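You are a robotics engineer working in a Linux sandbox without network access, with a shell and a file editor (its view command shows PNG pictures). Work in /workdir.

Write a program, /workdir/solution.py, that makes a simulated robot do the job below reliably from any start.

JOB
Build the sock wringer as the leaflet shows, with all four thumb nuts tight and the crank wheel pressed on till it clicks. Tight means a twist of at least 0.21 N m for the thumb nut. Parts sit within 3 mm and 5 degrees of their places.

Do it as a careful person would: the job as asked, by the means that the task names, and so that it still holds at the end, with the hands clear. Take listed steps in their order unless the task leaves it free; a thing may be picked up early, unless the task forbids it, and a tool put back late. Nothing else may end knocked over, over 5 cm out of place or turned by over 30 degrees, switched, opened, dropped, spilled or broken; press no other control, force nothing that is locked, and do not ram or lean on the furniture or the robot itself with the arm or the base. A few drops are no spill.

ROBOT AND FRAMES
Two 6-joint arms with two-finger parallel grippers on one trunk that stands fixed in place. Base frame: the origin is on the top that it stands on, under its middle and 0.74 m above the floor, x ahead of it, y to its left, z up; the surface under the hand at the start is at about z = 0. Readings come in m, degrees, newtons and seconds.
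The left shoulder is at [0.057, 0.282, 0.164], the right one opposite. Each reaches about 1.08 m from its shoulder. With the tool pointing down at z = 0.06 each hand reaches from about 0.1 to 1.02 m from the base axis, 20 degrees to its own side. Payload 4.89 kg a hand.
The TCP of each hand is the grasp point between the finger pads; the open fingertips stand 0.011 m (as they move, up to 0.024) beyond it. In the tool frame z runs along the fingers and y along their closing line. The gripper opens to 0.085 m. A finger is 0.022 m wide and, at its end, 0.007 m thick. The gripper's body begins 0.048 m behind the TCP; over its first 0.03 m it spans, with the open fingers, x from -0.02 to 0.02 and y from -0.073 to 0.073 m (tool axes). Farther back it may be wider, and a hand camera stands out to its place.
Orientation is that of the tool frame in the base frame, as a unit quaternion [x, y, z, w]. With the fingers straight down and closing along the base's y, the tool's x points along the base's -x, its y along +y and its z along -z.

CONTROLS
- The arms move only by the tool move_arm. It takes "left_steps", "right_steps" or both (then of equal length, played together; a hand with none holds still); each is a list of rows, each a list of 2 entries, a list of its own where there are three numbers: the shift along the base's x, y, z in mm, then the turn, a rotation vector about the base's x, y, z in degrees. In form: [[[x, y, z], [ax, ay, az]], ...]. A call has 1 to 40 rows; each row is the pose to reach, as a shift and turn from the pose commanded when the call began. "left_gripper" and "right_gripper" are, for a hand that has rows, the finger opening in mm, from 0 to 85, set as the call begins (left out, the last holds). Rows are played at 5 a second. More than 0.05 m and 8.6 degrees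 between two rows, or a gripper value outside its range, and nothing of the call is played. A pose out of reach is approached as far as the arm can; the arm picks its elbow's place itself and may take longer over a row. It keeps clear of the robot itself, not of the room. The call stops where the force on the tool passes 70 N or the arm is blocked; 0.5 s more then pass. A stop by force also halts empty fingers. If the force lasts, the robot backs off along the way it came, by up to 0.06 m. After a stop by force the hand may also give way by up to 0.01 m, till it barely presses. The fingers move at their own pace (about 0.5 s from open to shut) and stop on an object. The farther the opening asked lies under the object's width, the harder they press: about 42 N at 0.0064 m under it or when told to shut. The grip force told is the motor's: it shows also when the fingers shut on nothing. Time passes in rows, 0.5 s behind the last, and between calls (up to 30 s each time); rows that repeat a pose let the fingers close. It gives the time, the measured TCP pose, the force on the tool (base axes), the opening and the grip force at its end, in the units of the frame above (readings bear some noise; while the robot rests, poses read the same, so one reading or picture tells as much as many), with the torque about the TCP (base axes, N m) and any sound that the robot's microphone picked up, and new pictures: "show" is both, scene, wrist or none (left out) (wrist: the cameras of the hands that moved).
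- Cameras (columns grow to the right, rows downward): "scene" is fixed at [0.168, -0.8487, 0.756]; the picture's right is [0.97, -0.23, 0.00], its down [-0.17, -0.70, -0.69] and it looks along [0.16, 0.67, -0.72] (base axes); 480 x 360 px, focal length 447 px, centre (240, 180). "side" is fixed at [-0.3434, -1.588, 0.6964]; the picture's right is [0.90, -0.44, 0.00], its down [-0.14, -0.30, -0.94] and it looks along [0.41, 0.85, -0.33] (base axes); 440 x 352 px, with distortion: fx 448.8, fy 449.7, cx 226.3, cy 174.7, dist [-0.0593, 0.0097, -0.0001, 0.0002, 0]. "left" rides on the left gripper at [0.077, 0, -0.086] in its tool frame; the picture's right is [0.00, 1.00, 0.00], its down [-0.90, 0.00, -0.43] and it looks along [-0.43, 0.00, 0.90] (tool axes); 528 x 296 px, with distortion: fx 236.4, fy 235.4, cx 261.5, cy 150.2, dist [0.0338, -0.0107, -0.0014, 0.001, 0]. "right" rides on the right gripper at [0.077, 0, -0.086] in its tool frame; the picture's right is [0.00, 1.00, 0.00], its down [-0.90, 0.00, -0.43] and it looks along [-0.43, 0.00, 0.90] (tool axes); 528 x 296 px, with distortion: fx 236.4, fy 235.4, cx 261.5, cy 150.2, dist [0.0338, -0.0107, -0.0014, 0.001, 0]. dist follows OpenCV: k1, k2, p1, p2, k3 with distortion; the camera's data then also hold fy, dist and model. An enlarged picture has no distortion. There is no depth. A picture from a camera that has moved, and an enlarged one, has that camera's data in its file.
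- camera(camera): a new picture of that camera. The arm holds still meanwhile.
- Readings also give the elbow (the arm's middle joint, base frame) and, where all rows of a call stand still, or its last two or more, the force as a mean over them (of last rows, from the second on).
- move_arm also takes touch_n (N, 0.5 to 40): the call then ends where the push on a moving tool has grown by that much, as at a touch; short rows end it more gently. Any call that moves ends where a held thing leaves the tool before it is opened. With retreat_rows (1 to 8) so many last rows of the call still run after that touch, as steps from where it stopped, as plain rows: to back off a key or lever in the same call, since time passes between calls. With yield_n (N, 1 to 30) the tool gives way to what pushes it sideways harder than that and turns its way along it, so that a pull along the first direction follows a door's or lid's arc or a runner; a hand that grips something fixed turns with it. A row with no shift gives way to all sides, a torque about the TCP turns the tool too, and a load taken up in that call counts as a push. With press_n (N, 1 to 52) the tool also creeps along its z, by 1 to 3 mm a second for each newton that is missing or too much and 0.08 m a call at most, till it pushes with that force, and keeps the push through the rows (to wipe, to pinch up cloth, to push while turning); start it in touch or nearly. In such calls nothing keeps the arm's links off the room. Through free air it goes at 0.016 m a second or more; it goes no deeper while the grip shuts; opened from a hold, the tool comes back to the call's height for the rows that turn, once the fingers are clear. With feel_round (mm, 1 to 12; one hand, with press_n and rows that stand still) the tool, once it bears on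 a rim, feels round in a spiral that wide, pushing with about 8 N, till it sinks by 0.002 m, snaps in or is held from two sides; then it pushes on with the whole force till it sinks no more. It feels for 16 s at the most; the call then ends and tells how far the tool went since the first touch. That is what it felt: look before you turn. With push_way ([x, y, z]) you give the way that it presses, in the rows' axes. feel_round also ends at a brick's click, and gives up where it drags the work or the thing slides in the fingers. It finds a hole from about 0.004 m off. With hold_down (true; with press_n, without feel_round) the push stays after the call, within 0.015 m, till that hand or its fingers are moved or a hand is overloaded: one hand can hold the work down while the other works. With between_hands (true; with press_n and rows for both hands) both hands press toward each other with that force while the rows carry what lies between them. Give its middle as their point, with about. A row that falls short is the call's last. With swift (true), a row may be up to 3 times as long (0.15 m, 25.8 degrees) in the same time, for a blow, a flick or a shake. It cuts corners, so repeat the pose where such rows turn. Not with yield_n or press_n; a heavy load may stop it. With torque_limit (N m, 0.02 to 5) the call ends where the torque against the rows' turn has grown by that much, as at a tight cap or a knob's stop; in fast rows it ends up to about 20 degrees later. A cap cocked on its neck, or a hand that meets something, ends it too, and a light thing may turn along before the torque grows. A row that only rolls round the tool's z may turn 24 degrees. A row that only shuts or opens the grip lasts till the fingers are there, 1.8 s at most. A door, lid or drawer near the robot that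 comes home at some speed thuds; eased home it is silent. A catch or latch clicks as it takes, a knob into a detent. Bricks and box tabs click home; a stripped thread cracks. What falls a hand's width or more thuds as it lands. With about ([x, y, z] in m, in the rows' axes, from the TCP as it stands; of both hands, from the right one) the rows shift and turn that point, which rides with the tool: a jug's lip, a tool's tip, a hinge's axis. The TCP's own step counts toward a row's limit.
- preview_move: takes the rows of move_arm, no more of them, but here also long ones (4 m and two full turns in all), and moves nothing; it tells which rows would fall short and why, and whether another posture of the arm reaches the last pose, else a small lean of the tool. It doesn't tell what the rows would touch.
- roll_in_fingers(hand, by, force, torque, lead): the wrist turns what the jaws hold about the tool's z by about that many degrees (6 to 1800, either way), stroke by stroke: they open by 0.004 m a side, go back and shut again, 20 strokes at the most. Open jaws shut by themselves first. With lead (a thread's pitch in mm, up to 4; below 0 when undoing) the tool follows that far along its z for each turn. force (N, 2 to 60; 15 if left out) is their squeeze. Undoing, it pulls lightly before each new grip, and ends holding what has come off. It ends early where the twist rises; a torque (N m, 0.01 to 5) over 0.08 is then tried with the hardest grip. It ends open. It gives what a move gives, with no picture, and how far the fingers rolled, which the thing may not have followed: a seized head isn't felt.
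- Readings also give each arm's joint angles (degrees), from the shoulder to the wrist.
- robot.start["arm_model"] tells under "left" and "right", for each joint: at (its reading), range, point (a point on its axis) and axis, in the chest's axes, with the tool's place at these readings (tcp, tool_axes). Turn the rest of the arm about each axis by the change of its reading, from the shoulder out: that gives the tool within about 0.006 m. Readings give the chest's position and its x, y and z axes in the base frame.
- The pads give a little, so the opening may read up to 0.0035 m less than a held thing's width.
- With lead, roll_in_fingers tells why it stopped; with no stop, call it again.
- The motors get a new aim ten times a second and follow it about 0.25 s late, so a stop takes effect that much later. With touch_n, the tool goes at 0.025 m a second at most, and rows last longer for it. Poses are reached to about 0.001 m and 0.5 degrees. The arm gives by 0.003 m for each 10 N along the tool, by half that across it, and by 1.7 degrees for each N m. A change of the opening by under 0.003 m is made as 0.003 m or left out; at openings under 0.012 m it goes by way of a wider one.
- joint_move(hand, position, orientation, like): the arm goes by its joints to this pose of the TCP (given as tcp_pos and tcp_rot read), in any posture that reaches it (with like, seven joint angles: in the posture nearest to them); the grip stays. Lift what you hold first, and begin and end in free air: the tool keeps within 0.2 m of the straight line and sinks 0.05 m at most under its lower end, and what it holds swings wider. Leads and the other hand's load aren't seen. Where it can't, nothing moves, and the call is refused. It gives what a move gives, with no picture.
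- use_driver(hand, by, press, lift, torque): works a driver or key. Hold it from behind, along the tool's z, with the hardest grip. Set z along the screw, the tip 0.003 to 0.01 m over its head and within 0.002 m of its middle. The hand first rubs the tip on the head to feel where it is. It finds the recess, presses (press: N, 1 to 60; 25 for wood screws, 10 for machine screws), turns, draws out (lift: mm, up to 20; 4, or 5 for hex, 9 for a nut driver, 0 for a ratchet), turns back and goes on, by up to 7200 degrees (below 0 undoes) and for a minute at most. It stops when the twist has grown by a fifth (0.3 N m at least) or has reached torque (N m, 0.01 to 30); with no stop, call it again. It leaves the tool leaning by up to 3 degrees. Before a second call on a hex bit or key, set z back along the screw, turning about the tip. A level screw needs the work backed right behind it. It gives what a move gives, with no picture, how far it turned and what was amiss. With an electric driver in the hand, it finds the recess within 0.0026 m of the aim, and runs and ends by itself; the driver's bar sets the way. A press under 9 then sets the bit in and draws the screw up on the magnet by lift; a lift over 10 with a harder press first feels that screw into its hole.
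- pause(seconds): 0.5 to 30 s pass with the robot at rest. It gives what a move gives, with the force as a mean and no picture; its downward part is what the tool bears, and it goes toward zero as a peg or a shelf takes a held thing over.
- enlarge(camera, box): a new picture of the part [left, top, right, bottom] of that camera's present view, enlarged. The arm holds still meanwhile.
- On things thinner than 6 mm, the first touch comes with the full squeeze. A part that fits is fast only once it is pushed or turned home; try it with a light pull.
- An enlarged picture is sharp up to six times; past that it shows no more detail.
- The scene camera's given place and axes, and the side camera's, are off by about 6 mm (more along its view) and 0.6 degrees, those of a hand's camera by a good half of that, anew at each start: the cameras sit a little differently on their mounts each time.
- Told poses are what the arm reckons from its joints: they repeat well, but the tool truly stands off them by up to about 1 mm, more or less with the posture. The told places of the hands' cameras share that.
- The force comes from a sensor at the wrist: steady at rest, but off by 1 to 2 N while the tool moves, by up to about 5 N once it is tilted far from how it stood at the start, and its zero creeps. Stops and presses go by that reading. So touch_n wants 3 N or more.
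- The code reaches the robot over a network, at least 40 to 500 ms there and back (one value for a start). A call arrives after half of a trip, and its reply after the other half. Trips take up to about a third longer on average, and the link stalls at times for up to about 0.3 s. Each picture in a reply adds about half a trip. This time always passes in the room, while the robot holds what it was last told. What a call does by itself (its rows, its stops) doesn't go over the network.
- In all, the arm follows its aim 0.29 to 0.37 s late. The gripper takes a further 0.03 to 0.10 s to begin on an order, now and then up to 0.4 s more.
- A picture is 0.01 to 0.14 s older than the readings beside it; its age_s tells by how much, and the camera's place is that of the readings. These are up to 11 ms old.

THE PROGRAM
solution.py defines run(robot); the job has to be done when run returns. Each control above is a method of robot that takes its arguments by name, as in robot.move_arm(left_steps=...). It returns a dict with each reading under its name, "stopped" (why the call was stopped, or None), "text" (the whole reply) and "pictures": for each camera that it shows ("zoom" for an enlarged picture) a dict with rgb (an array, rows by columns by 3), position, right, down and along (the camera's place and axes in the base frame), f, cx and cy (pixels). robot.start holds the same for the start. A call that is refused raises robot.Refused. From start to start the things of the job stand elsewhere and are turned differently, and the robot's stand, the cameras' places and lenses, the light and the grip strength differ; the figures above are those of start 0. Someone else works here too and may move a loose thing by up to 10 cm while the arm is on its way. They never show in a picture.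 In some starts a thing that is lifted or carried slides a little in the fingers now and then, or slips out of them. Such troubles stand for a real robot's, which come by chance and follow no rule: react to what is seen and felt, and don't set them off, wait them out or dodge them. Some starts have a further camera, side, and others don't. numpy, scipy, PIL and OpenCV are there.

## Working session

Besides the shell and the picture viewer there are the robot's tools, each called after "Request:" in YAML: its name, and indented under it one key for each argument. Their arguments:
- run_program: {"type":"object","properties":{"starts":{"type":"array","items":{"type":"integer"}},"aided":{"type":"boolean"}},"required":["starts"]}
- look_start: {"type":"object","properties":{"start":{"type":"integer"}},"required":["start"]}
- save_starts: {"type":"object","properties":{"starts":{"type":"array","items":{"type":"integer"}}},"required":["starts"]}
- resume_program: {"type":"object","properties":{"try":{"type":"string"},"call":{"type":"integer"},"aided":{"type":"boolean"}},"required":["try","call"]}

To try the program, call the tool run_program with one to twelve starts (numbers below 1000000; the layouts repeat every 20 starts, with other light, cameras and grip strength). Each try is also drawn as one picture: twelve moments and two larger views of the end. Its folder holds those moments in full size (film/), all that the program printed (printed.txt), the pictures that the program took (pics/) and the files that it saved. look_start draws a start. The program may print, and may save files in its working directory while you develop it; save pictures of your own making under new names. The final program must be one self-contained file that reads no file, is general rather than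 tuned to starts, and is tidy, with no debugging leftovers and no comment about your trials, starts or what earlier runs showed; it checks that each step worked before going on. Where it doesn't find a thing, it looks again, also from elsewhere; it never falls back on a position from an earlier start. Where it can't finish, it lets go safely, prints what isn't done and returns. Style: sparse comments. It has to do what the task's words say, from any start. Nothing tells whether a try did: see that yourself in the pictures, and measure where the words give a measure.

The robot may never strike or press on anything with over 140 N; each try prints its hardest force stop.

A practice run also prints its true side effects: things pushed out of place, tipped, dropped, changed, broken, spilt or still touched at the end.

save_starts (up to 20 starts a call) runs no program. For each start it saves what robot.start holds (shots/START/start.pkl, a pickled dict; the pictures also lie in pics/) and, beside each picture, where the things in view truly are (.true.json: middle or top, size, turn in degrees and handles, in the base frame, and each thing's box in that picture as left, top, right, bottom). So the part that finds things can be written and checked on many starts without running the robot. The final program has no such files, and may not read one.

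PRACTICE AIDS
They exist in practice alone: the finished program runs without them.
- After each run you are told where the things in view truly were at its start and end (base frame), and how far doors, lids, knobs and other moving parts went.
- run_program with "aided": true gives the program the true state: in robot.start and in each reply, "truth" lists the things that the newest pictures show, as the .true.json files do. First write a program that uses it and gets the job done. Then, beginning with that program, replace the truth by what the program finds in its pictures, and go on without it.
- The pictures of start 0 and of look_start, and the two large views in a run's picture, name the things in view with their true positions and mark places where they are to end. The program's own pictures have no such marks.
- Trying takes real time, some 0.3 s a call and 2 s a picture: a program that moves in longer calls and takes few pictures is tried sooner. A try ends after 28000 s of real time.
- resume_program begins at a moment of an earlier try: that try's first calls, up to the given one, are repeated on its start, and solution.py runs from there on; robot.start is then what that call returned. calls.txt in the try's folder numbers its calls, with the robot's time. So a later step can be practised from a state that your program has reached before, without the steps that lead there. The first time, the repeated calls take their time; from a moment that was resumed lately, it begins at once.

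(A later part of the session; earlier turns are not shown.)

```bash
cd /workdir; ls; wc -l src/*.py; cat dev/x5.py; cat src/e_arm.py
```

```text
data
dev
dump.py
pics
runs
shots
solution.py
src
start0
  117 src/a_geometry.py
  301 src/b_shapes.py
  218 src/c_fit.py
  151 src/d_find.py
  262 src/e_arm.py
  309 src/f_plan.py
  196 src/g_bench.py
  208 src/h_job.py
 1762 total
def run(robot):
    job=Job(robot); arm=job.arms['left']; f=open('res.txt','w'); S=dict(aim=arm.pose)
    def mv(T,n,label,still=1,**o):
        A=S['aim']; P=[blend(A,T,(i+1)/n) for i in range(n)]+[T]*still
        arm.call('move_arm',left_steps=[[list((U[:3,3]-A[:3,3])/MM),list(np.degrees(rotvec(U@inv(A))))] for U in P],**o); S['aim']=T
        e=lambda:np.round(np.r_[(arm.pose[:3,3]-T[:3,3])*1000,np.degrees(rotvec(arm.pose@inv(T)))],2)
        a=e(); arm.call('pause',seconds=.5); b=e(); arm.call('pause',seconds=1.5); print(label.ljust(9),a,b,e()[:3],np.round(arm.angles-arm.joints(T),1),file=f)
    for H in (placed(turn(EZ,7)@DOWN,(.35,.05,.27)),placed(turn(EZ,-80)@DOWN,(.4,.3,.27))):
        mv(H,16,'big')
        for d in ((1,0,0),(0,1,0),(-1,-1,0),(0,0,-12),(0,0,-12),(0,0,-8),(0,0,32),(0,0,-12),(.5,0,-12),(0,.5,-8),(0,0,-40)):
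            mv(moved(S['aim'],np.array(d)*MM),5 if abs(d[2])<20 else 10,str(d).replace(' ',''),0,**(dict(touch_n=5) if d[2]<0 else {}))
# ---------------------------------------------------------------- the arms and hands

UPPER_ARM, FOREARM, WRIST_LINK, WRIST_ASIDE, SHOULDER_ASIDE, TOOL_LENGTH = 0.425, 0.392, 0.1, 0.134, 0.138, 0.242
FLIP = np.diag([-1.0, 1.0, -1.0])


def fingertip(opening):
    """How far the fingertips stand beyond the TCP."""
    return (-32.5 + np.sqrt(57.15 ** 2 - (opening / MM / 2 - 5.2) ** 2)) * MM


@functools.cache
def hand_shape(opening_mm, bare=False):
    """The gripper in its tool frame; the bare one is only the fingers."""
    half, tip = opening_mm / 2, fingertip(opening_mm * MM) / MM
    spans = []
    for s in (-1, 1):
        spans += [(-11, 11, s * half, s * (half + 7), tip - 38, tip),
                  (-10, 10, s * half, s * (half + 13), tip - 40, tip - 4),
                  (-19, 19, s * half, s * (half + 18), tip - 60, tip - 35),
                  (-15, 15, s * (half + 10), s * (half + 25), tip - 72, tip - 41),
                  (-15, 15, s * (half + 25), s * max(half + 34, 50), tip - 72, tip - 45)]
    if not bare:
        spans += [(-20, 20, -63 - 0.3 * half, 63 + 0.3 * half, -101, -46), (-57, -30, -17, 17, -123, -79),
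                  (62, 100, -16, 16, -118, -79), (36, 72, -7, 7, -129, -100)]
    shape = Shape(1)
    for span in np.reshape(spans, (-1, 3, 2)):
        shape.box(span.mean(1), np.ptp(span, axis=1), edges=False, skin=False)
    if not bare:
        shape.drum(0, 0, -190, -99, 39, rims=(False, False), skin=False, sides=False)
    return shape.done(9 * MM)


def make_pads():
    """The edges of the wide open finger pads that the hand's camera sees."""
    s = Shape(1.5)
    rear, tip = -26.4, 11.1
    for side in (-1, 1):
        inner, seam, outer = side * 42.55, side * 44.03, side * 49.08
        s.box((0, (inner + outer) / 2, (rear + tip) / 2), (22, 6.5, tip - rear), edges=False, skin=False)
        for x, y, normal in ((11, inner, EX), (11, seam, EX), (11, outer, EX), (-11, inner, -side * EY)):
            s.line((x, y, rear + 1), (x, y, tip - 5), normal)
        s.line((-10, inner, rear), (10, inner, rear), -side * EY)
        s.line((11, seam + side / 2, rear), (11, outer - side / 2, rear), EX, weight=3)
        s.line((11, inner + side / 2, tip), (11, outer - side / 2, tip), EX, EZ, weight=3, fillet=5)
    return s.done()


PADS = make_pads()


def find_pads(view, tool):
    """Fits the pads to a view whose camera may sit some millimetres off its told place."""
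    best = Fit(tool)
    for span, count, reaches in ((5, 4, (2.5, 1.5, 0.8, 0.4)), (1.4, 3, (1, 0.6, 0.4))):
        grid = itertools.product(np.linspace(-span, span, count) * MM, repeat=3)
        starts = [moved(best.pose, view.pose[:3, :3] @ step) for step in grid]
        best = max((fit(PADS, T, [view], (), reaches, stiffness(3, 0.3)) for T in starts), key=lambda f: f.support)
    return fit(PADS, best.pose, [view], (), (0.5, 0.3, 0.3), stiffness(20, 2))


class Kinematics:
    """One six-joint arm with its elbow up. Joint angles are in degrees, from the shoulder out."""

    def __init__(self, start, name):
        model = start["arm_model"][name]
        self.side = 1 if name == "left" else -1
        self.shoulder = np.array(start["chest position"]) + model["point"][0]
        self.limits = np.delete(np.array(model["range"], float), 2, axis=0) + (3, -3)

    def chain(self, q):
        """Forward and inward directions, elbow, forearm's end, wrist centre and tool pose."""
        swing = turn(EZ, -self.side * q[0])[:3, :3]
        ahead, inward = swing[:, 0], -self.side * swing[:, 1]
        a, b, pitch = np.radians([q[1], q[1] + q[2], q[1] + q[2] - q[3]])
        elbow = self.shoulder + UPPER_ARM * (np.sin(a) * ahead + np.cos(a) * EZ)
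        end = elbow + FOREARM * (np.sin(b) * ahead + np.cos(b) * EZ)
        wrist = end + WRIST_LINK * (np.cos(pitch) * ahead - np.sin(pitch) * EZ) + WRIST_ASIDE * inward
        R = (swing @ rotation(pitch * EY) @ rotation(self.side * np.radians(q[4] - 90) * EX)
             @ rotation(self.side * np.radians(q[5]) * EZ) @ FLIP)
        return inward, elbow, end, wrist, pose(R, wrist + TOOL_LENGTH * R[:, 2])

    def tool(self, q):
        return self.chain(q)[-1]

    def joints(self, T):
        """The joint angles for a tool pose, or None where it is out of reach."""
        wrist = T[:3, 3] - TOOL_LENGTH * T[:3, 2] - self.shoulder
        square = wrist[0] ** 2 + wrist[1] ** 2 - WRIST_ASIDE ** 2
        if square < 0.07 ** 2:
            return None
        swing = np.arctan2(wrist[1], wrist[0]) + self.side * np.arctan2(WRIST_ASIDE, np.sqrt(square))
        R = rotation(-swing * EZ) @ T[:3, :3] @ FLIP
        pitch, lean, roll = np.arctan2(R[0, 2], R[2, 2]), -np.arcsin(np.clip(R[1, 2], -1, 1)), np.arctan2(R[1, 0], R[1, 1])
        ahead, up = np.sqrt(square) - WRIST_LINK * np.cos(pitch), wrist[2] + WRIST_LINK * np.sin(pitch)
        cosine = (ahead ** 2 + up ** 2 - UPPER_ARM ** 2 - FOREARM ** 2) / (2 * UPPER_ARM * FOREARM)
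        if abs(cosine) > 0.97 or abs(lean) > np.radians(68):
            return None
        bend = np.arccos(cosine)
        rise = np.arctan2(ahead, up) - np.arctan2(FOREARM * np.sin(bend), UPPER_ARM + FOREARM * cosine)
        q = np.degrees([-self.side * swing, rise, bend, rise + bend - pitch, np.pi / 2 + self.side * lean, self.side * roll])
        return q if ((q > self.limits[:, 0]) & (q < self.limits[:, 1])).all() else None

    def links(self, q):
        """The arm as capsules (two ends and a radius), from the pedestal to the hand camera."""
        inward, elbow, end, wrist, T = self.chain(q)
        shoulder, aside = self.shoulder, SHOULDER_ASIDE * inward
        on_tool = apply(T, [(0, 0, -0.12), (0, -0.05, -0.07), (0, 0.05, -0.07), (0, 0, -0.03), (0, 0, 0),
                            (-0.035, 0, -0.1), (0.085, 0, -0.1)])
        capsules = [(shoulder * (1, 1, 0), shoulder, 0.075), (shoulder, shoulder + 1.15 * aside, 0.062),
                    (shoulder + aside, elbow + aside, 0.052), (elbow, elbow + 1.1 * aside, 0.058),
                    (elbow, end, 0.042), (end - 0.02 * inward, end + WRIST_ASIDE * inward, 0.042),
                    (end + WRIST_ASIDE * inward, wrist, 0.042), (wrist - 0.02 * T[:3, 2], on_tool[0], 0.042),
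                    (on_tool[1], on_tool[2], 0.036), (on_tool[3], on_tool[4], 0.035), (on_tool[5], on_tool[6], 0.028)]
        return np.array([[*a, *b, r] for a, b, r in capsules])


def gaps(first, second):
    """The gaps between all capsules of one set and all of another."""
    a, u = first[:, None, :3], first[:, None, 3:6] - first[:, None, :3]
    b, v = second[None, :, :3], second[None, :, 3:6] - second[None, :, :3]
    uu, vv, uv = (u * u).sum(-1), (v * v).sum(-1), (u * v).sum(-1)
    ud, vd = (u * (b - a)).sum(-1), (v * (b - a)).sum(-1)
    s = np.clip((ud * vv - vd * uv) / np.maximum(uu * vv - uv ** 2, 1e-12), 0, 1)
    t = np.clip((s * uv - vd) / vv, 0, 1)
    s = np.clip((t * uv + ud) / uu, 0, 1)
    return np.linalg.norm(a + s[..., None] * u - b - t[..., None] * v, axis=-1) - first[:, 6:] - second[:, 6]


POST = np.array([[-0.07, 0, 0.09, 0.06, 0, 0.09, 0.04], [0, 0, 0, 0, 0, 0.07, 0.055], [0, 0, 0.12, -0.17, 0, 0.8, 0.03]])
PARKS = [np.array([swing, -10, 95, 85, 90, 0.0]) for swing in (-40, -5, -75, -110)]


def body_gap(links):
    """The room between an arm and the trunk or its own shoulder; below zero the robot may refuse the pose."""
    return min(gaps(links[2:], POST).min() - 0.022, gaps(links[:3], links[5:]).min() - 0.032)


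def clear_of_arm(links, other):
    return gaps(links[2:], other).min() > 0.04 and gaps(links[1:2], other[2:]).min() > 0.04


class Blocked(Failure):
    """A move fell short or met something."""


class Arm(Kinematics):
    """Moves one arm and takes its pictures. Both arms share the newest readings."""

    def __init__(self, robot, name, readings):
        super().__init__(robot.start, name)
        self.robot, self.name, self.readings = robot, name, readings
        picture = robot.start["pictures"][name]
        self.camera = inv(self.pose) @ camera_pose(picture)
        self.lens = picture["f"], np.array([picture["cx"], picture["cy"]]), np.array(picture["rgb"].shape[1::-1])
        self.mount = np.eye(4)
        self.held, self.hold, self.other = None, None, None

    def read(self, what):
        return np.array(self.readings[f"{self.name}_{what}"])

    @property
    def pose(self):
        return pose(Rotation.from_quat(self.read("tcp_rot")).as_matrix(), self.read("tcp_pos"))

    @property
    def angles(self):
        return np.delete(self.read("joint angles"), 2)

    @property
    def opening(self):
        return float(np.clip(self.read("opening"), 0, 0.085))

    def call(self, control, **arguments):
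        reply = getattr(self.robot, control)(**arguments)
        self.readings.update(reply)
        return reply

    def rows(self, poses):
        now = self.pose
        return [[list((T[:3, 3] - now[:3, 3]) / MM), list(np.degrees(rotvec(T @ inv(now))))] for T in poses]

    def play(self, poses, opening=None, **options):
        """Plays the poses as rows. Tells whether a touch, or another stop that was asked for, ended them."""
        if opening is not None:
            options[f"{self.name}_gripper"] = float(np.clip(opening / MM, 0, 85))
        while poses:
            now = self.pose
            count = next((i for i, T in enumerate(poses) if i == 40 or twist(T, now) > 150), len(poses))
            reply = self.call("move_arm", **{f"{self.name}_steps": self.rows(poses[:count])}, **options)
            poses = poses[count:]
            options.pop(f"{self.name}_gripper", None)
            if "out of reach" in reply["text"]:
                raise Blocked("a pose was out of reach")
            if reply["stopped"]:
                if not options:
                    raise Blocked(reply["stopped"])
                return True
        return False

    def follow(self, path, opening=None, speed=1.0):
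        """Follows a finely spaced path, easing in and out."""
        path = [self.pose, *path]
        steps = [max(distance(A, B) / 0.045, twist(A, B) / 7.8, 1e-6) for A, B in zip(path, path[1:])]
        marks = np.r_[0, np.cumsum(steps)]
        count = int(np.ceil(marks[-1] / speed)) + 2
        paces = np.minimum(np.minimum(np.arange(1, count + 1), np.arange(count, 0, -1)) / 3, 1)
        places = np.interp(np.cumsum(paces) / paces.sum() * marks[-1], marks, np.arange(len(path)))
        poses = [blend(path[int(p)], path[min(int(p) + 1, len(path) - 1)], p % 1) for p in places]
        self.play(poses + poses[-1:], opening)

    def go(self, T, opening=None, speed=1.0):
        self.follow([T], opening, speed)

    def align(self, T):
        """Goes to a pose close by and takes out what error is left."""
        for _ in range(3):
            if distance(self.pose, T) < 0.3 * MM and twist(self.pose, T) < 0.2:
                break
            self.go(T)

    def probe(self, T, force, step=2 * MM, **options):
        """Goes straight to a pose in short rows. Tells whether it touched something on the way."""
        now = self.pose
        count = int(distance(now, T) / step) + 1
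        return self.play([blend(now, T, (i + 1) / count) for i in range(count)], touch_n=force, **options)

    def reaches(self, T):
        rows = self.rows([T @ shift(z=-back) for back in (0.1, 0.05, 0.02, 0)])
        return "fall short" not in self.robot.preview_move(**{f"{self.name}_steps": rows})["text"]

    def grip(self, opening):
        self.play([self.pose] * 3, opening)

    def look(self, points, density):
        """A view of the points with about that many pixels to the millimetre."""
        self.call("pause", seconds=0.5)
        f, centre, size = self.lens
        local = apply(inv(self.pose @ self.camera @ self.mount), points)
        pixels = centre + f * local[:, :2] / np.maximum(local[:, 2:], 0.02)
        low, high = np.clip(pixels.min(0) - 5, 0, size - 20), np.clip(pixels.max(0) + 5, 20, size)
        tile = size / np.clip(density / MM * np.median(local[:, 2]) / f, 1, 6)
        counts = np.maximum(np.ceil((high - low - 0.25 * tile) / (0.9 * tile)), 1)
        tile = size * np.clip(np.max((high - low) / (0.9 * counts + 0.1) / size), 1 / 6, 1)
        tiles = []
        for index in itertools.product(*[np.arange(n) - (n - 1) / 2 for n in counts]):
            corner = np.clip((low + high - tile) / 2 + 0.9 * tile * index, 0, size - tile)
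            box = [int(round(v)) for v in (*corner, *(corner + tile))]
            tiles.append(self.robot.enlarge(camera=self.name, box=box)["pictures"]["zoom"])
        covers = [(hand_shape(round(self.opening / MM), True), self.pose)]
        return View(tiles, self.mount, covers)

    def calibrate(self):
        """Learns how the camera sits on its mount from a view of the open fingers."""
        self.mount = np.eye(4)
        view = self.look(apply(self.pose, PADS.cloud * 1.1), 4.5)
        view.covers = []
        pads = find_pads(view, self.pose)
        if pads.support > 0.6:
            self.mount = inv(view.pose) @ self.pose @ inv(pads.pose) @ view.pose
        return pads.support > 0.6
```

Request:
run_program:
  starts: [0]

```text
start 0: the program ran to its end; ended at 142 s after 72 calls; force stops 0; side effects: none; picture: runs/022_start0/film.png
truly, at the start (base frame, m): wringer base middle [0.34, -0.141, 0.069], turned -83.0 degrees; bearing block middle [0.411, 0.268, 0.027], turned 64.0 degrees; rubber spring middle [0.31, 0.208, 0.016], turned 0.0 degrees; bearing block middle [0.445, 0.182, 0.027], turned -90.0 degrees; rubber spring middle [0.305, 0.116, 0.016], turned 79.0 degrees; bearing block middle [0.425, 0.131, 0.027], turned 120.0 degrees; rubber spring middle [0.382, 0.192, 0.016], turned 9.0 degrees; bearing block middle [0.445, 0.074, 0.027], turned -90.0 degrees; rubber spring middle [0.48, 0.279, 0.016], turned -107.0 degrees; keeper plate middle [0.332, 0.282, 0.013], turned -2.0 degrees; keeper plate middle [0.345, 0.095, 0.013], turned 0.0 degrees; lower roller middle [0.222, -0.425, 0.026], turned 180.0 degrees; drive roller middle [0.29, -0.433, 0.026], turned 180.0 degrees; top bridge middle [0.378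, -0.425, 0.019], turned -90.0 degrees; drip tray middle [0.477, -0.385, 0.013], turned -90.0 degrees; thumb nut middle [0.223, 0.245, 0.016], turned -90.0 degrees
truly, at the end (base frame, m): wringer base middle [0.34, -0.141, 0.069], turned -83.0 degrees; bearing block middle [0.411, 0.268, 0.027], turned 64.0 degrees; rubber spring middle [0.31, 0.208, 0.016], turned 0.0 degrees; bearing block middle [0.445, 0.182, 0.027], turned -90.0 degrees; rubber spring middle [0.305, 0.116, 0.016], turned 79.0 degrees; bearing block middle [0.425, 0.131, 0.027], turned 120.0 degrees; rubber spring middle [0.382, 0.192, 0.016], turned 9.0 degrees; bearing block middle [0.445, 0.074, 0.027], turned -90.0 degrees; rubber spring middle [0.48, 0.279, 0.016], turned -107.0 degrees; keeper plate middle [0.332, 0.282, 0.013], turned -2.0 degrees; keeper plate middle [0.345, 0.095, 0.013], turned 0.0 degrees; lower roller middle [0.222, -0.425, 0.026], turned 180.0 degrees; drive roller middle [0.29, -0.433, 0.026], turned 180.0 degrees; top bridge middle [0.378, -0.425, 0.019], turned -90.0 degrees; drip tray middle [0.477, -0.385, 0.013], turned -90.0 degrees; thumb nut middle [0.223, 0.245, 0.016], turned -90.0 degrees
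calls 72 sim 142 real 97 cpu 1
```

```bash
cd /workdir; cat runs/022*/res.txt; cat src/a_geometry.py src/b_shapes.py
```

```text
big       [-0.7  -0.1   0.    0.01 -0.23  0.11] [-0.6   0.    0.    0.01 -0.23  0.11] [-0.6  0.   0. ] [ 0.  -0.1  0.1  0.2  0.1  0.2]
(1,0,0)   [-0.5  -0.2  -0.1   0.01 -0.23  0.11] [-0.5  -0.2  -0.1   0.01 -0.23  0.11] [-0.5 -0.2 -0.1] [ 0.1 -0.1  0.1  0.2  0.1  0.2]
(0,1,0)   [-0.3  -0.    0.1   0.01 -0.23  0.11] [-0.3  -0.    0.    0.01 -0.23  0.11] [-0.3 -0.1  0. ] [ 0.1 -0.1  0.1  0.2  0.1  0.2]
(-1,-1,0) [ 0.4   0.1   0.1   0.01 -0.23  0.11] [ 0.4   0.1   0.1   0.01 -0.23  0.11] [0.4 0.1 0.1] [0.  0.  0.1 0.2 0.1 0.1]
(0,0,-12) [-0.2   0.   -0.1   0.01 -0.23  0.11] [-0.2   0.    0.    0.01 -0.23  0.11] [-0.2 -0.1  0. ] [ 0.  -0.   0.   0.2  0.1  0.1]
(0,0,-12) [ 0.    0.   -0.4   0.01 -0.23  0.11] [-0.1   0.1  -0.2   0.01 -0.23  0.11] [-0.1  0.1 -0.2] [ 0.  -0.   0.1  0.2  0.1  0.1]
(0,0,-8)  [-0.1  -0.1   0.2   0.01 -0.23  0.11] [-0.1  -0.1   0.3   0.01 -0.23  0.11] [-0.1 -0.1  0.3] [ 0.  -0.   0.1  0.1  0.1  0.1]
(0,0,32)  [-0.3   0.    0.2   0.01 -0.23  0.11] [-0.3   0.    0.2   0.01 -0.23  0.11] [-0.3  0.   0.2] [ 0.  -0.1  0.1  0.2  0.1  0.1]
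(0,0,-12) [ 0.1   0.   -0.1   0.01 -0.23  0.11] [ 0.1  -0.1   0.    0.01 -0.23  0.11] [ 0.1 -0.1  0.1] [ 0.  -0.   0.   0.1  0.1  0.1]
(0.5,0,-12) [-0.1  -0.2  -0.1   0.01 -0.23  0.11] [-0.1  -0.2  -0.3   0.01 -0.23  0.11] [-0.1 -0.2 -0.3] [0.1 0.  0.1 0.2 0.1 0.2]
(0,0.5,-8) [-0.1   0.1   0.1   0.01 -0.23  0.11] [-0.1   0.1   0.2   0.01 -0.23  0.11] [-0.1  0.1  0.1] [ 0.  -0.   0.   0.1  0.1  0.1]
(0,0,-40) [ 0.1   0.   -0.2   0.01 -0.23  0.11] [ 0.    0.1   0.    0.01 -0.23  0.11] [ 0.   0.1 -0.1] [ 0.  -0.   0.1  0.2  0.1  0.1]
big       [ 0.1   0.   -0.1  -0.32 -0.03 -0.02] [ 0.1  -0.1  -0.1  -0.32 -0.03 -0.02] [ 0.1  0.  -0.1] [-0.2 -0.1  0.1  0.1 -0.3 -0.1]
(1,0,0)   [-0.1  -0.3   0.   -0.32 -0.03  0.14] [ 0.   -0.4   0.   -0.32 -0.03 -0.02] [ 0.  -0.4  0. ] [-0.1 -0.   0.1  0.1 -0.3 -0.1]
(0,1,0)   [ 0.4  -0.3  -0.2  -0.32 -0.03 -0.02] [ 0.4  -0.3  -0.2  -0.32 -0.03 -0.02] [ 0.4 -0.3 -0.2] [-0.2  0.   0.   0.2 -0.3 -0.1]
(-1,-1,0) [ 0.   -0.1  -0.2  -0.32 -0.03  0.14] [ 0.   -0.1  -0.2  -0.32 -0.03 -0.02] [ 0.  -0.1 -0.2] [-0.2 -0.1  0.1  0.1 -0.3 -0.1]
(0,0,-12) [ 0.    0.    0.   -0.32 -0.03  0.14] [ 0.    0.    0.1  -0.32 -0.03 -0.02] [0.1 0.  0.1] [-0.2 -0.   0.1  0.  -0.3 -0.1]
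(0,0,-12) [-0.1  -0.2   0.6  -0.32 -0.03  0.14] [ 0.   -0.2   0.6  -0.32 -0.03 -0.02] [ 0.  -0.2  0.6] [-0.2 -0.1 -0.   0.  -0.3 -0.1]
(0,0,-8)  [ 0.2  -0.3   0.   -0.32 -0.03 -0.02] [ 0.1  -0.3   0.   -0.32 -0.03 -0.02] [ 0.1 -0.3  0. ] [-0.2 -0.1  0.   0.1 -0.3 -0.1]
(0,0,32)  [-0.3  -0.2  -0.1  -0.32 -0.03 -0.02] [-0.3  -0.2  -0.1  -0.32 -0.03 -0.02] [-0.3 -0.2 -0.1] [-0.2 -0.1  0.1  0.  -0.3 -0.1]
(0,0,-12) [-0.2  -0.3   0.   -0.32 -0.03 -0.02] [-0.2  -0.3   0.1  -0.32 -0.03 -0.02] [-0.2 -0.3  0.1] [-0.2 -0.1  0.1  0.  -0.3 -0.1]
(0.5,0,-12) [-0.4  -0.1  -0.6  -0.32 -0.03 -0.02] [-0.4  -0.1  -0.4  -0.32 -0.03 -0.02] [-0.4 -0.1 -0.4] [-0.2 -0.1  0.1  0.1 -0.3 -0.1]
(0,0.5,-8) [-0.1   0.4   0.2  -0.32 -0.03 -0.02] [-0.1   0.4   0.2  -0.32 -0.03 -0.02] [-0.1  0.4  0.2] [-0.2 -0.2  0.1  0.  -0.3 -0.2]
(0,0,-40) [ 0.1   0.3  -0.1  -0.32 -0.03 -0.02] [ 0.    0.3  -0.1  -0.32 -0.03 -0.02] [ 0.   0.3 -0.1] [-0.2 -0.1  0.1  0.1 -0.3 -0.2]
"""Builds the sock wringer: finds each part by fitting its model to the hand cameras'
pictures, plans a clear grasp, sets the part in its place and checks that it sits."""
import functools
import itertools
from contextlib import suppress
from dataclasses import dataclass, field

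import cv2
import numpy as np
from scipy import ndimage
from scipy.spatial import cKDTree
from scipy.spatial.transform import Rotation

cv2.setNumThreads(1)

MM = 0.001
EX, EY, EZ = np.eye(3)


class Failure(Exception):
    """A step did not work."""


# ---------------------------------------------------------------- poses

def unit(v):
    v = np.asarray(v, float)
    return v / np.maximum(np.linalg.norm(v, axis=-1, keepdims=True), 1e-12)


def pose(rot=None, at=(0, 0, 0)):
    T = np.eye(4)
    if rot is not None:
        T[:3, :3] = rot
    T[:3, 3] = at
    return T


def rotation(vector):
    return cv2.Rodrigues(np.asarray(vector, float))[0]


def rotvec(R):
    return Rotation.from_matrix(R[:3, :3]).as_rotvec()


def turn(axis, degrees):
    return pose(rotation(unit(axis) * np.radians(degrees)))


def shift(x=0.0, y=0.0, z=0.0):
    return pose(at=(x, y, z))


def inv(T):
    return pose(T[:3, :3].T, -T[:3, :3].T @ T[:3, 3])


def apply(T, points):
    return np.asarray(points) @ T[:3, :3].T + T[:3, 3]


def moved(T, by):
    return pose(T[:3, :3], T[:3, 3] + by)


def placed(T, at):
    return pose(T[:3, :3], at)


def nudged(T, step):
    """T shifted by step[:3] and turned about its own origin by step[3:]."""
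    return pose(rotation(step[3:]) @ T[:3, :3], T[:3, 3] + step[:3])


def blend(A, B, t):
    return nudged(A, t * np.r_[B[:3, 3] - A[:3, 3], rotvec(B @ inv(A))])


def distance(A, B):
    return float(np.linalg.norm(A[:3, 3] - B[:3, 3]))


def angle(a, b):
    return float(np.degrees(np.arccos(np.clip(unit(a) @ unit(b), -1, 1))))


def tilt(T):
    """How far a tool pose is from pointing straight down."""
    return float(np.degrees(np.arccos(np.clip(-T[2, 2], -1, 1))))


def twist(A, B):
    trace = np.sum(A[:3, :3] * B[:3, :3])
    return float(np.degrees(np.arccos(np.clip((trace - 1) / 2, -1, 1))))


def heading(v):
    return float(np.degrees(np.arctan2(v[1], v[0])))


def aligning(a, b):
    """The least turn that takes direction a to direction b."""
    axis = np.cross(a, b)
    if np.linalg.norm(axis) < 1e-9:
        axis = np.cross(a, EX if abs(unit(a)[0]) < 0.9 else EY)
    return turn(axis, angle(a, b))


def frame(y, z, at=(0, 0, 0)):
    z = unit(z)
    y = unit(y - z * (z @ y))
    return pose(np.column_stack([np.cross(y, z), y, z]), at)


DOWN = frame(EY, -EZ)

# ---------------------------------------------------------------- models of the parts

class Shape:
    """Boxes and upright cylinders, with the edges that show in a picture. Built in mm."""

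    def __init__(self, step):
        self.step = step
        self.boxes, self.drums, self.outlines = [], [], []
        self.rows, self.skin_rows = [], []

    def line(self, a, b, n1, n2=None, weight=1.0, fillet=0.0):
        a, b = np.array(a, float), np.array(b, float)
        count = max(2, round(np.linalg.norm(b - a) / self.step))
        n2 = n1 if n2 is None else n2
        for t in (np.arange(count) + 0.5) / count:
            self.rows.append([*(a + t * (b - a)) * MM, *unit(b - a), *n1, *n2, weight, fillet * MM])

    def ring(self, centre, radius, face, wall=True, weight=1.0, fillet=0.0):
        count = max(14, round(2 * np.pi * radius / self.step))
        for a in np.arange(count) * 2 * np.pi / count:
            out = np.array([np.cos(a), np.sin(a), 0])
            self.rows.append([*(centre + radius * out) * MM, *np.cross(EZ, out), *face * EZ,
                              *(out if wall else face * EZ), weight, fillet * MM])

    def box(self, centre, size, edges=True, skin=True, fillet=0.0):
        centre, half = np.array(centre, float), np.array(size, float) / 2
        self.boxes.append((centre * MM, half * MM))
        axes = np.eye(3)
        for i, j, k in ((0, 1, 2), (1, 2, 0), (2, 0, 1)):
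            for s, t in itertools.product((-1, 1), repeat=2):
                mid = centre + s * half * axes[j] + t * half * axes[k]
                if edges:
                    run = (half[i] - fillet) * axes[i]
                    self.line(mid - run, mid + run, s * axes[j], t * axes[k], fillet=fillet)
            if skin:
                for s, u, v in itertools.product((-1, 1), self.spread(half[j]), self.spread(half[k])):
                    point = centre + s * half * axes[i] + u * axes[j] + v * axes[k]
                    self.skin_rows.append([*point * MM, *s * axes[i]])

    def drum(self, x, y, z0, z1, radius, rims=(True, True), skin=True, sides=True, fillet=0.0):
        self.drums.append((np.array([x, y, (z0 + z1) / 2]) * MM, radius * MM, (z1 - z0) / 2 * MM))
        for z, face, drawn in ((z0, -1, rims[0]), (z1, 1, rims[1])):
            if drawn:
                self.ring(np.array([x, y, z]), radius, face, fillet=fillet)
        if sides:
            self.outline(x, y, z0 + fillet, z1 - fillet, radius, radius)
        if skin:
            for a in np.radians(np.arange(0, 360, 30)):
                out = np.array([np.cos(a), np.sin(a), 0])
                for z in self.spread((z1 - z0) / 2):
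                    self.skin_rows.append([*([x, y, (z0 + z1) / 2 + z] + radius * out) * MM, *out])
                for (z, face), r in itertools.product(((z0, -1), (z1, 1)), (0.6, 0.8)):
                    self.skin_rows.append([*([x, y, z] + r * radius * out) * MM, *face * EZ])

    def outline(self, x, y, z0, z1, r0, r1, weight=1.0):
        count = max(2, round((z1 - z0) / self.step))
        for t in (np.arange(count) + 0.5) / count:
            self.outlines.append([x * MM, y * MM, (z0 + t * (z1 - z0)) * MM, (r0 + t * (r1 - r0)) * MM,
                                  (r1 - r0) / (z1 - z0), weight])

    def holes(self, places, heights, radius):
        for (x, y), (z, face) in itertools.product(places, zip(heights, (-1, 1))):
            self.ring(np.array([x, y, z]), radius, face, wall=False)

    def spread(self, half):
        count = max(2, round(half / self.step))
        return ((np.arange(count) + 0.5) / count * 2 - 1) * half

    def done(self, spacing=3 * MM):
        self.rows = np.array(self.rows).reshape(-1, 14)
        self.outlines = np.array(self.outlines).reshape(-1, 6)
        skin = np.array(self.skin_rows).reshape(-1, 6)
        self.skin, self.skin_normals = skin[:, :3], skin[:, 3:]
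        cloud = []
        for centre, half in self.boxes:
            grid = np.stack(np.meshgrid(*[np.linspace(-h, h, int(2 * h / spacing) + 2) for h in half]), -1)
            grid = grid.reshape(-1, 3)
            cloud.append(centre + grid[(np.abs(grid) > half - 1e-6).any(1)])
        for centre, radius, half in self.drums:
            heights = np.linspace(-half, half, int(2 * half / spacing) + 2)
            radii = np.linspace(0, radius, int(radius / spacing) + 2)[:-1]
            for r, z in [(radius, z) for z in heights] + list(itertools.product(radii, (-half, half))):
                a = np.linspace(0, 2 * np.pi, int(2 * np.pi * r / spacing) + 2, endpoint=False)
                cloud.append(centre + np.column_stack([r * np.cos(a), r * np.sin(a), np.full(len(a), z)]))
        self.cloud = np.vstack(cloud)
        self.reach = np.linalg.norm(self.cloud, axis=1).max()
        self.low, self.high = self.cloud.min(0), self.cloud.max(0)
        return self

    def depth(self, points):
        """Signed distance of points (own frame) from the surface."""
        best = np.full(points.shape[:-1], np.inf)
        x, y, z = np.moveaxis(points, -1, 0)
        for centre, half in self.boxes:
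            a, b, c = np.abs(x - centre[0]) - half[0], np.abs(y - centre[1]) - half[1], np.abs(z - centre[2]) - half[2]
            outside = np.sqrt(np.maximum(a, 0) ** 2 + np.maximum(b, 0) ** 2 + np.maximum(c, 0) ** 2)
            best = np.minimum(best, outside + np.minimum(np.maximum(np.maximum(a, b), c), 0))
        for centre, radius, half in self.drums:
            a, b = np.hypot(x - centre[0], y - centre[1]) - radius, np.abs(z - centre[2]) - half
            best = np.minimum(best, np.hypot(np.maximum(a, 0), np.maximum(b, 0)) + np.minimum(np.maximum(a, b), 0))
        return best

    def hides(self, points, eye, grow):
        """Which points (own frame) are hidden from the eye by this shape, grown by a margin."""
        ray = eye - points
        ray = np.where(np.abs(ray) < 1e-9, 1e-9, ray)
        hidden = np.zeros(len(points), bool)
        for centre, half in self.boxes:
            a, b = (centre - half - grow - points) / ray, (centre + half + grow - points) / ray
            hidden |= np.maximum(np.minimum(a, b).max(1), 0) < np.minimum(np.maximum(a, b).min(1), 1)
        for centre, radius, half in self.drums:
            p = points - centre
            qa = ray[:, 0] ** 2 + ray[:, 1] ** 2
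            mid = -(p[:, 0] * ray[:, 0] + p[:, 1] * ray[:, 1]) / qa
            square = mid ** 2 - (p[:, 0] ** 2 + p[:, 1] ** 2 - (radius + grow) ** 2) / qa
            root = np.sqrt(np.maximum(square, 0))
            a, b = (-half - grow - p[:, 2]) / ray[:, 2], (half + grow - p[:, 2]) / ray[:, 2]
            near = np.maximum(np.maximum(np.minimum(a, b), mid - root), 0)
            hidden |= near < np.minimum(np.minimum(np.maximum(a, b), mid + root), 1)
        return hidden

    def edges(self, eye):
        """Points, tangents and weights of the edges seen from the eye."""
        rows = self.rows
        sight = unit(eye - rows[:, :3])
        f1, f2 = np.sum(sight * rows[:, 6:9], 1), np.sum(sight * rows[:, 9:12], 1)
        outer = np.minimum(f1, f2) < 0.03
        # An inner edge right beside the outline can't be told from it.
        seen = (np.maximum(f1, f2) > 0.06) & (outer | (np.minimum(f1, f2) > 0.1))
        points, weights = rows[:, :3], rows[:, 12]
        if rows[:, 13].any():
            both = rows[:, 6:9] + rows[:, 9:12]
            out = unit(np.cross(rows[:, 3:6], sight))
            out *= np.sign(np.sum(out * both, 1))[:, None]
            points = points + rows[:, 13:] * (np.where(outer[:, None], out, unit(both)) - both)
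            weights = weights * np.where(outer | (rows[:, 13] < 0.6 * MM), 1, 0.15)
        found = [np.column_stack([points, rows[:, 3:6], weights, rows[:, :3]])[seen]]
        lines = self.outlines
        if len(lines):
            away = eye - lines[:, :3]
            span = np.hypot(away[:, 0], away[:, 1])
            ratio = (lines[:, 3] + lines[:, 4] * away[:, 2]) / np.maximum(span, 1e-9)
            seen = (np.abs(ratio) < 0.9) & (span > 0.2 * np.abs(away[:, 2]))
            for side in (-1, 1):
                a = np.arctan2(away[:, 1], away[:, 0]) + side * np.arccos(np.clip(ratio, -1, 1))
                out = np.column_stack([np.cos(a), np.sin(a), 0 * a])
                points = lines[:, :3] + lines[:, 3:4] * out
                found.append(np.column_stack([points, unit(EZ + lines[:, 4:5] * out), lines[:, 5], points])[seen])
        found = np.vstack(found)
        if len(self.boxes) + len(self.drums) > 1:
            found = found[~self.hides(found[:, 7:], eye, -0.3 * MM)]
        return found[:, :3], found[:, 3:6], found[:, 6]


STUD_X, STUD_Y, STUD_TOP, LEDGE, DECK, BOARD = 80, 29, 139, 125, 16, 8


def make_base():
    s = Shape(4)
    s.box((0, 0, 10), (220, 110, 12), fillet=3.4)
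    for x, y in itertools.product((-STUD_X, STUD_X), (-STUD_Y, STUD_Y)):
        s.drum(x, y, 0, STUD_TOP, 3, rims=(False, False), skin=False, sides=False)
        s.outline(x, y, DECK + 5, LEDGE - 2, 3, 3)
    for x, y in itertools.product((-49, 49), (-31, 31)):
        s.box((x, y, DECK + 2), (20, 3, 4), edges=False, skin=False)
    return s.done()


def make_block():
    s = Shape(3)
    top, notch, mouth = 18.5, 4.6, 6.5
    s.box((0, 0, -5.5), (80, 18, 26), edges=False)
    for side in (-1, 1):
        s.box((side * 23, 0, 0), (34, 18, 37), edges=False)
        for face in (-1, 1):
            y, out = face * 9, face * EY
            s.line((side * mouth, y, top), (side * 40, y, top), out, EZ)
            s.line((side * 40, y, -top), (side * 40, y, top), out, side * EX)
            s.line((side * 40, -9, face * top), (side * 40, 9, face * top), face * EZ, side * EX)
            s.line((0, y, -top), (side * 40, y, -top), out, -EZ)
            s.line((side * notch, y, top - 6.4), (side * notch, y, top - 2), out)
            for a, b in ((0, 45), (45, 90)):
                s.line(*[(side * notch * np.sin(t), y, top - 6.4 - notch * np.cos(t)) for t in np.radians([a, b])], out)
        s.line((side * mouth, -9, top), (side * mouth, 9, top), EZ, weight=0.5)
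    s.holes([(-STUD_Y, 0), (STUD_Y, 0)], (-top, top), 3.5)
    return s.done()


def make_plate():
    s = Shape(3)
    s.box((0, 0, 0), (80, 18, 10))
    s.holes([(-STUD_Y, 0), (STUD_Y, 0)], (-5, 5), 3.5)
    return s.done()


def make_spring():
    s = Shape(2)
    s.drum(0, 0, -8, 8, 9)
    s.holes([(0, 0)], (-8, 8), 3.65)
    return s.done()


def make_nut():
    s = Shape(2)
    s.drum(0, 0, -2.5, 7.5, 13.6)
    s.drum(0, 0, -7.5, -2.5, 7, rims=(True, False), skin=False)
    s.holes([(0, 0)], (-7.5, 7.5), 3.2)
    return s.done()


def make_roller(driven):
    s = Shape(4)
    end = 107 if driven else 91
    s.drum(0, 0, -69, 69, 17.9, fillet=1.8)
    s.drum(0, 0, -91, end, 4, rims=(False, False), skin=False, sides=False)
    s.outline(0, 0, -89, end - 2, 3.8, 3.8, 0.5)
    for z, face in ((-91, -1), (end, 1)):
        s.ring(np.array([0, 0, z]), 3.8, face, weight=0.5, fillet=1.5)
    if driven:
        s.drum(0, 0, 91.5, 94.5, 7, skin=False)
    return s.done()


def make_bridge():
    s = Shape(4)
    for side in (-1, 1):
        s.box((side * STUD_X, 0, 0), (18, 80, 10))
        for face in (-1, 1):
            s.line((-71, side * 11, face * 5), (71, side * 11, face * 5), side * EY, face * EZ)
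    s.box((0, 0, 0), (150, 22, 10), edges=False)
    s.box((0, 0, 9), (100, 16, 16), fillet=2)
    s.holes(list(itertools.product((-STUD_X, STUD_X), (-STUD_Y, STUD_Y))), (-5, 5), 3.6)
    return s.done()


def make_tray():
    s = Shape(4)
    s.box((0, 0, 0), (128, 56, 10), edges=False)
    for side, face in itertools.product((-1, 1), repeat=2):
        s.line((-57, side * 28, face * 5), (57, side * 28, face * 5), side * EY, face * EZ, fillet=0.8)
        s.line((side * 64, -21, face * 5), (side * 64, 21, face * 5), side * EX, face * EZ, fillet=0.8)
    return s.done()


def make_crank():
    s = Shape(3)
    s.drum(0, 0, -6, 6, 26.9, fillet=1.3)
    s.drum(0, 0, -18, -6, 10, rims=(True, False), skin=False)
    s.drum(18, 0, 6, 28.3, 5.3, rims=(False, False), skin=False, sides=False)
    s.outline(18, 0, 7, 25, 5.2, 6.3, 2)
    s.ring(np.array([18, 0, 28.3]), 6.3, 1, weight=2, fillet=3)
    return s.done()


def make_board(length, width):
    s = Shape(12)
    s.box((0, 0, 0), (length, width, BOARD))
    return s.done(0.05)


def make_leaflet():
    s = Shape(12)
    s.box((0, 0, 0), (2, 420, 297))
    s.done(0.05)
    s.boxes.append((np.array([0.06, 0, -0.06]), np.array([0.06, 0.21, 0.1])))
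    return s


@dataclass
class Kind:
    """A kind of thing. Its tint is a middle and a spread (see View.tints); its rests are the
    ways it can lie: axis and degrees of tilt, and the span of headings that look different."""
    shape: Shape
    count: int
    tint: tuple
    rests: list
    round: bool = False


GREEN = ((-0.28, -0.17, -0.3), (0.19, 0.13, 1.5))
SLATE = ((-0.02, 0.03, -0.4), (0.07, 0.07, 0.5))
KINDS = {
    "leaflet": Kind(make_leaflet(), 1, ((0.05, -0.07, 0.6), (0.12, 0.12, 0.55)), [(EY, 30, 20)]),
    "base": Kind(make_base(), 1, GREEN, [(EX, 0, 180)]),
    "parts board": Kind(make_board(300, 250), 1, SLATE, [(EX, 0, 180)]),
    "roller board": Kind(make_board(320, 250), 1, SLATE, [(EX, 0, 180)]),
    "drive roller": Kind(make_roller(True), 1, ((0.7, -0.09, -0.5), (0.35, 0.16, 1.5)), [(EY, 90, 360)], True),
    "lower roller": Kind(make_roller(False), 1, ((0.11, -0.2, 0.1), (0.09, 0.11, 1.2)), [(EY, 90, 180)], True),
    "bridge": Kind(make_bridge(), 1, GREEN, [(EX, 0, 180)]),
    "tray": Kind(make_tray(), 1, ((0.04, -0.04, 0.6), (0.09, 0.09, 0.55)), [(EX, 0, 180)]),
    "block": Kind(make_block(), 4, ((0.26, -0.35, 0), (0.16, 0.15, 2)), [(EX, 0, 180), (EX, 90, 360)]),
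    "crank": Kind(make_crank(), 1, ((0.01, 0, -0.8), (0.09, 0.09, 0.75)), [(EX, 0, 360), (EY, 36, 360)]),
    "nut": Kind(make_nut(), 4, ((0.17, -0.6, 0), (0.2, 0.33, 2)), [(EY, 0, 1), (EY, 40, 360)], True),
    "spring": Kind(make_spring(), 4, ((0.6, -0.53, -0.3), (0.27, 0.25, 2)),
                   [(EY, 0, 1), (EY, 30, 360), (EY, 90, 180)], True),
    "plate": Kind(make_plate(), 2, ((0.03, -0.02, 0.3), (0.13, 0.13, 1.2)), [(EX, 0, 180)]),
}
SHAPES = {name: kind.shape for name, kind in KINDS.items()}
BOARDS = ("roller board", "parts board")
FIXTURES = ("leaflet", "base", *BOARDS)
```

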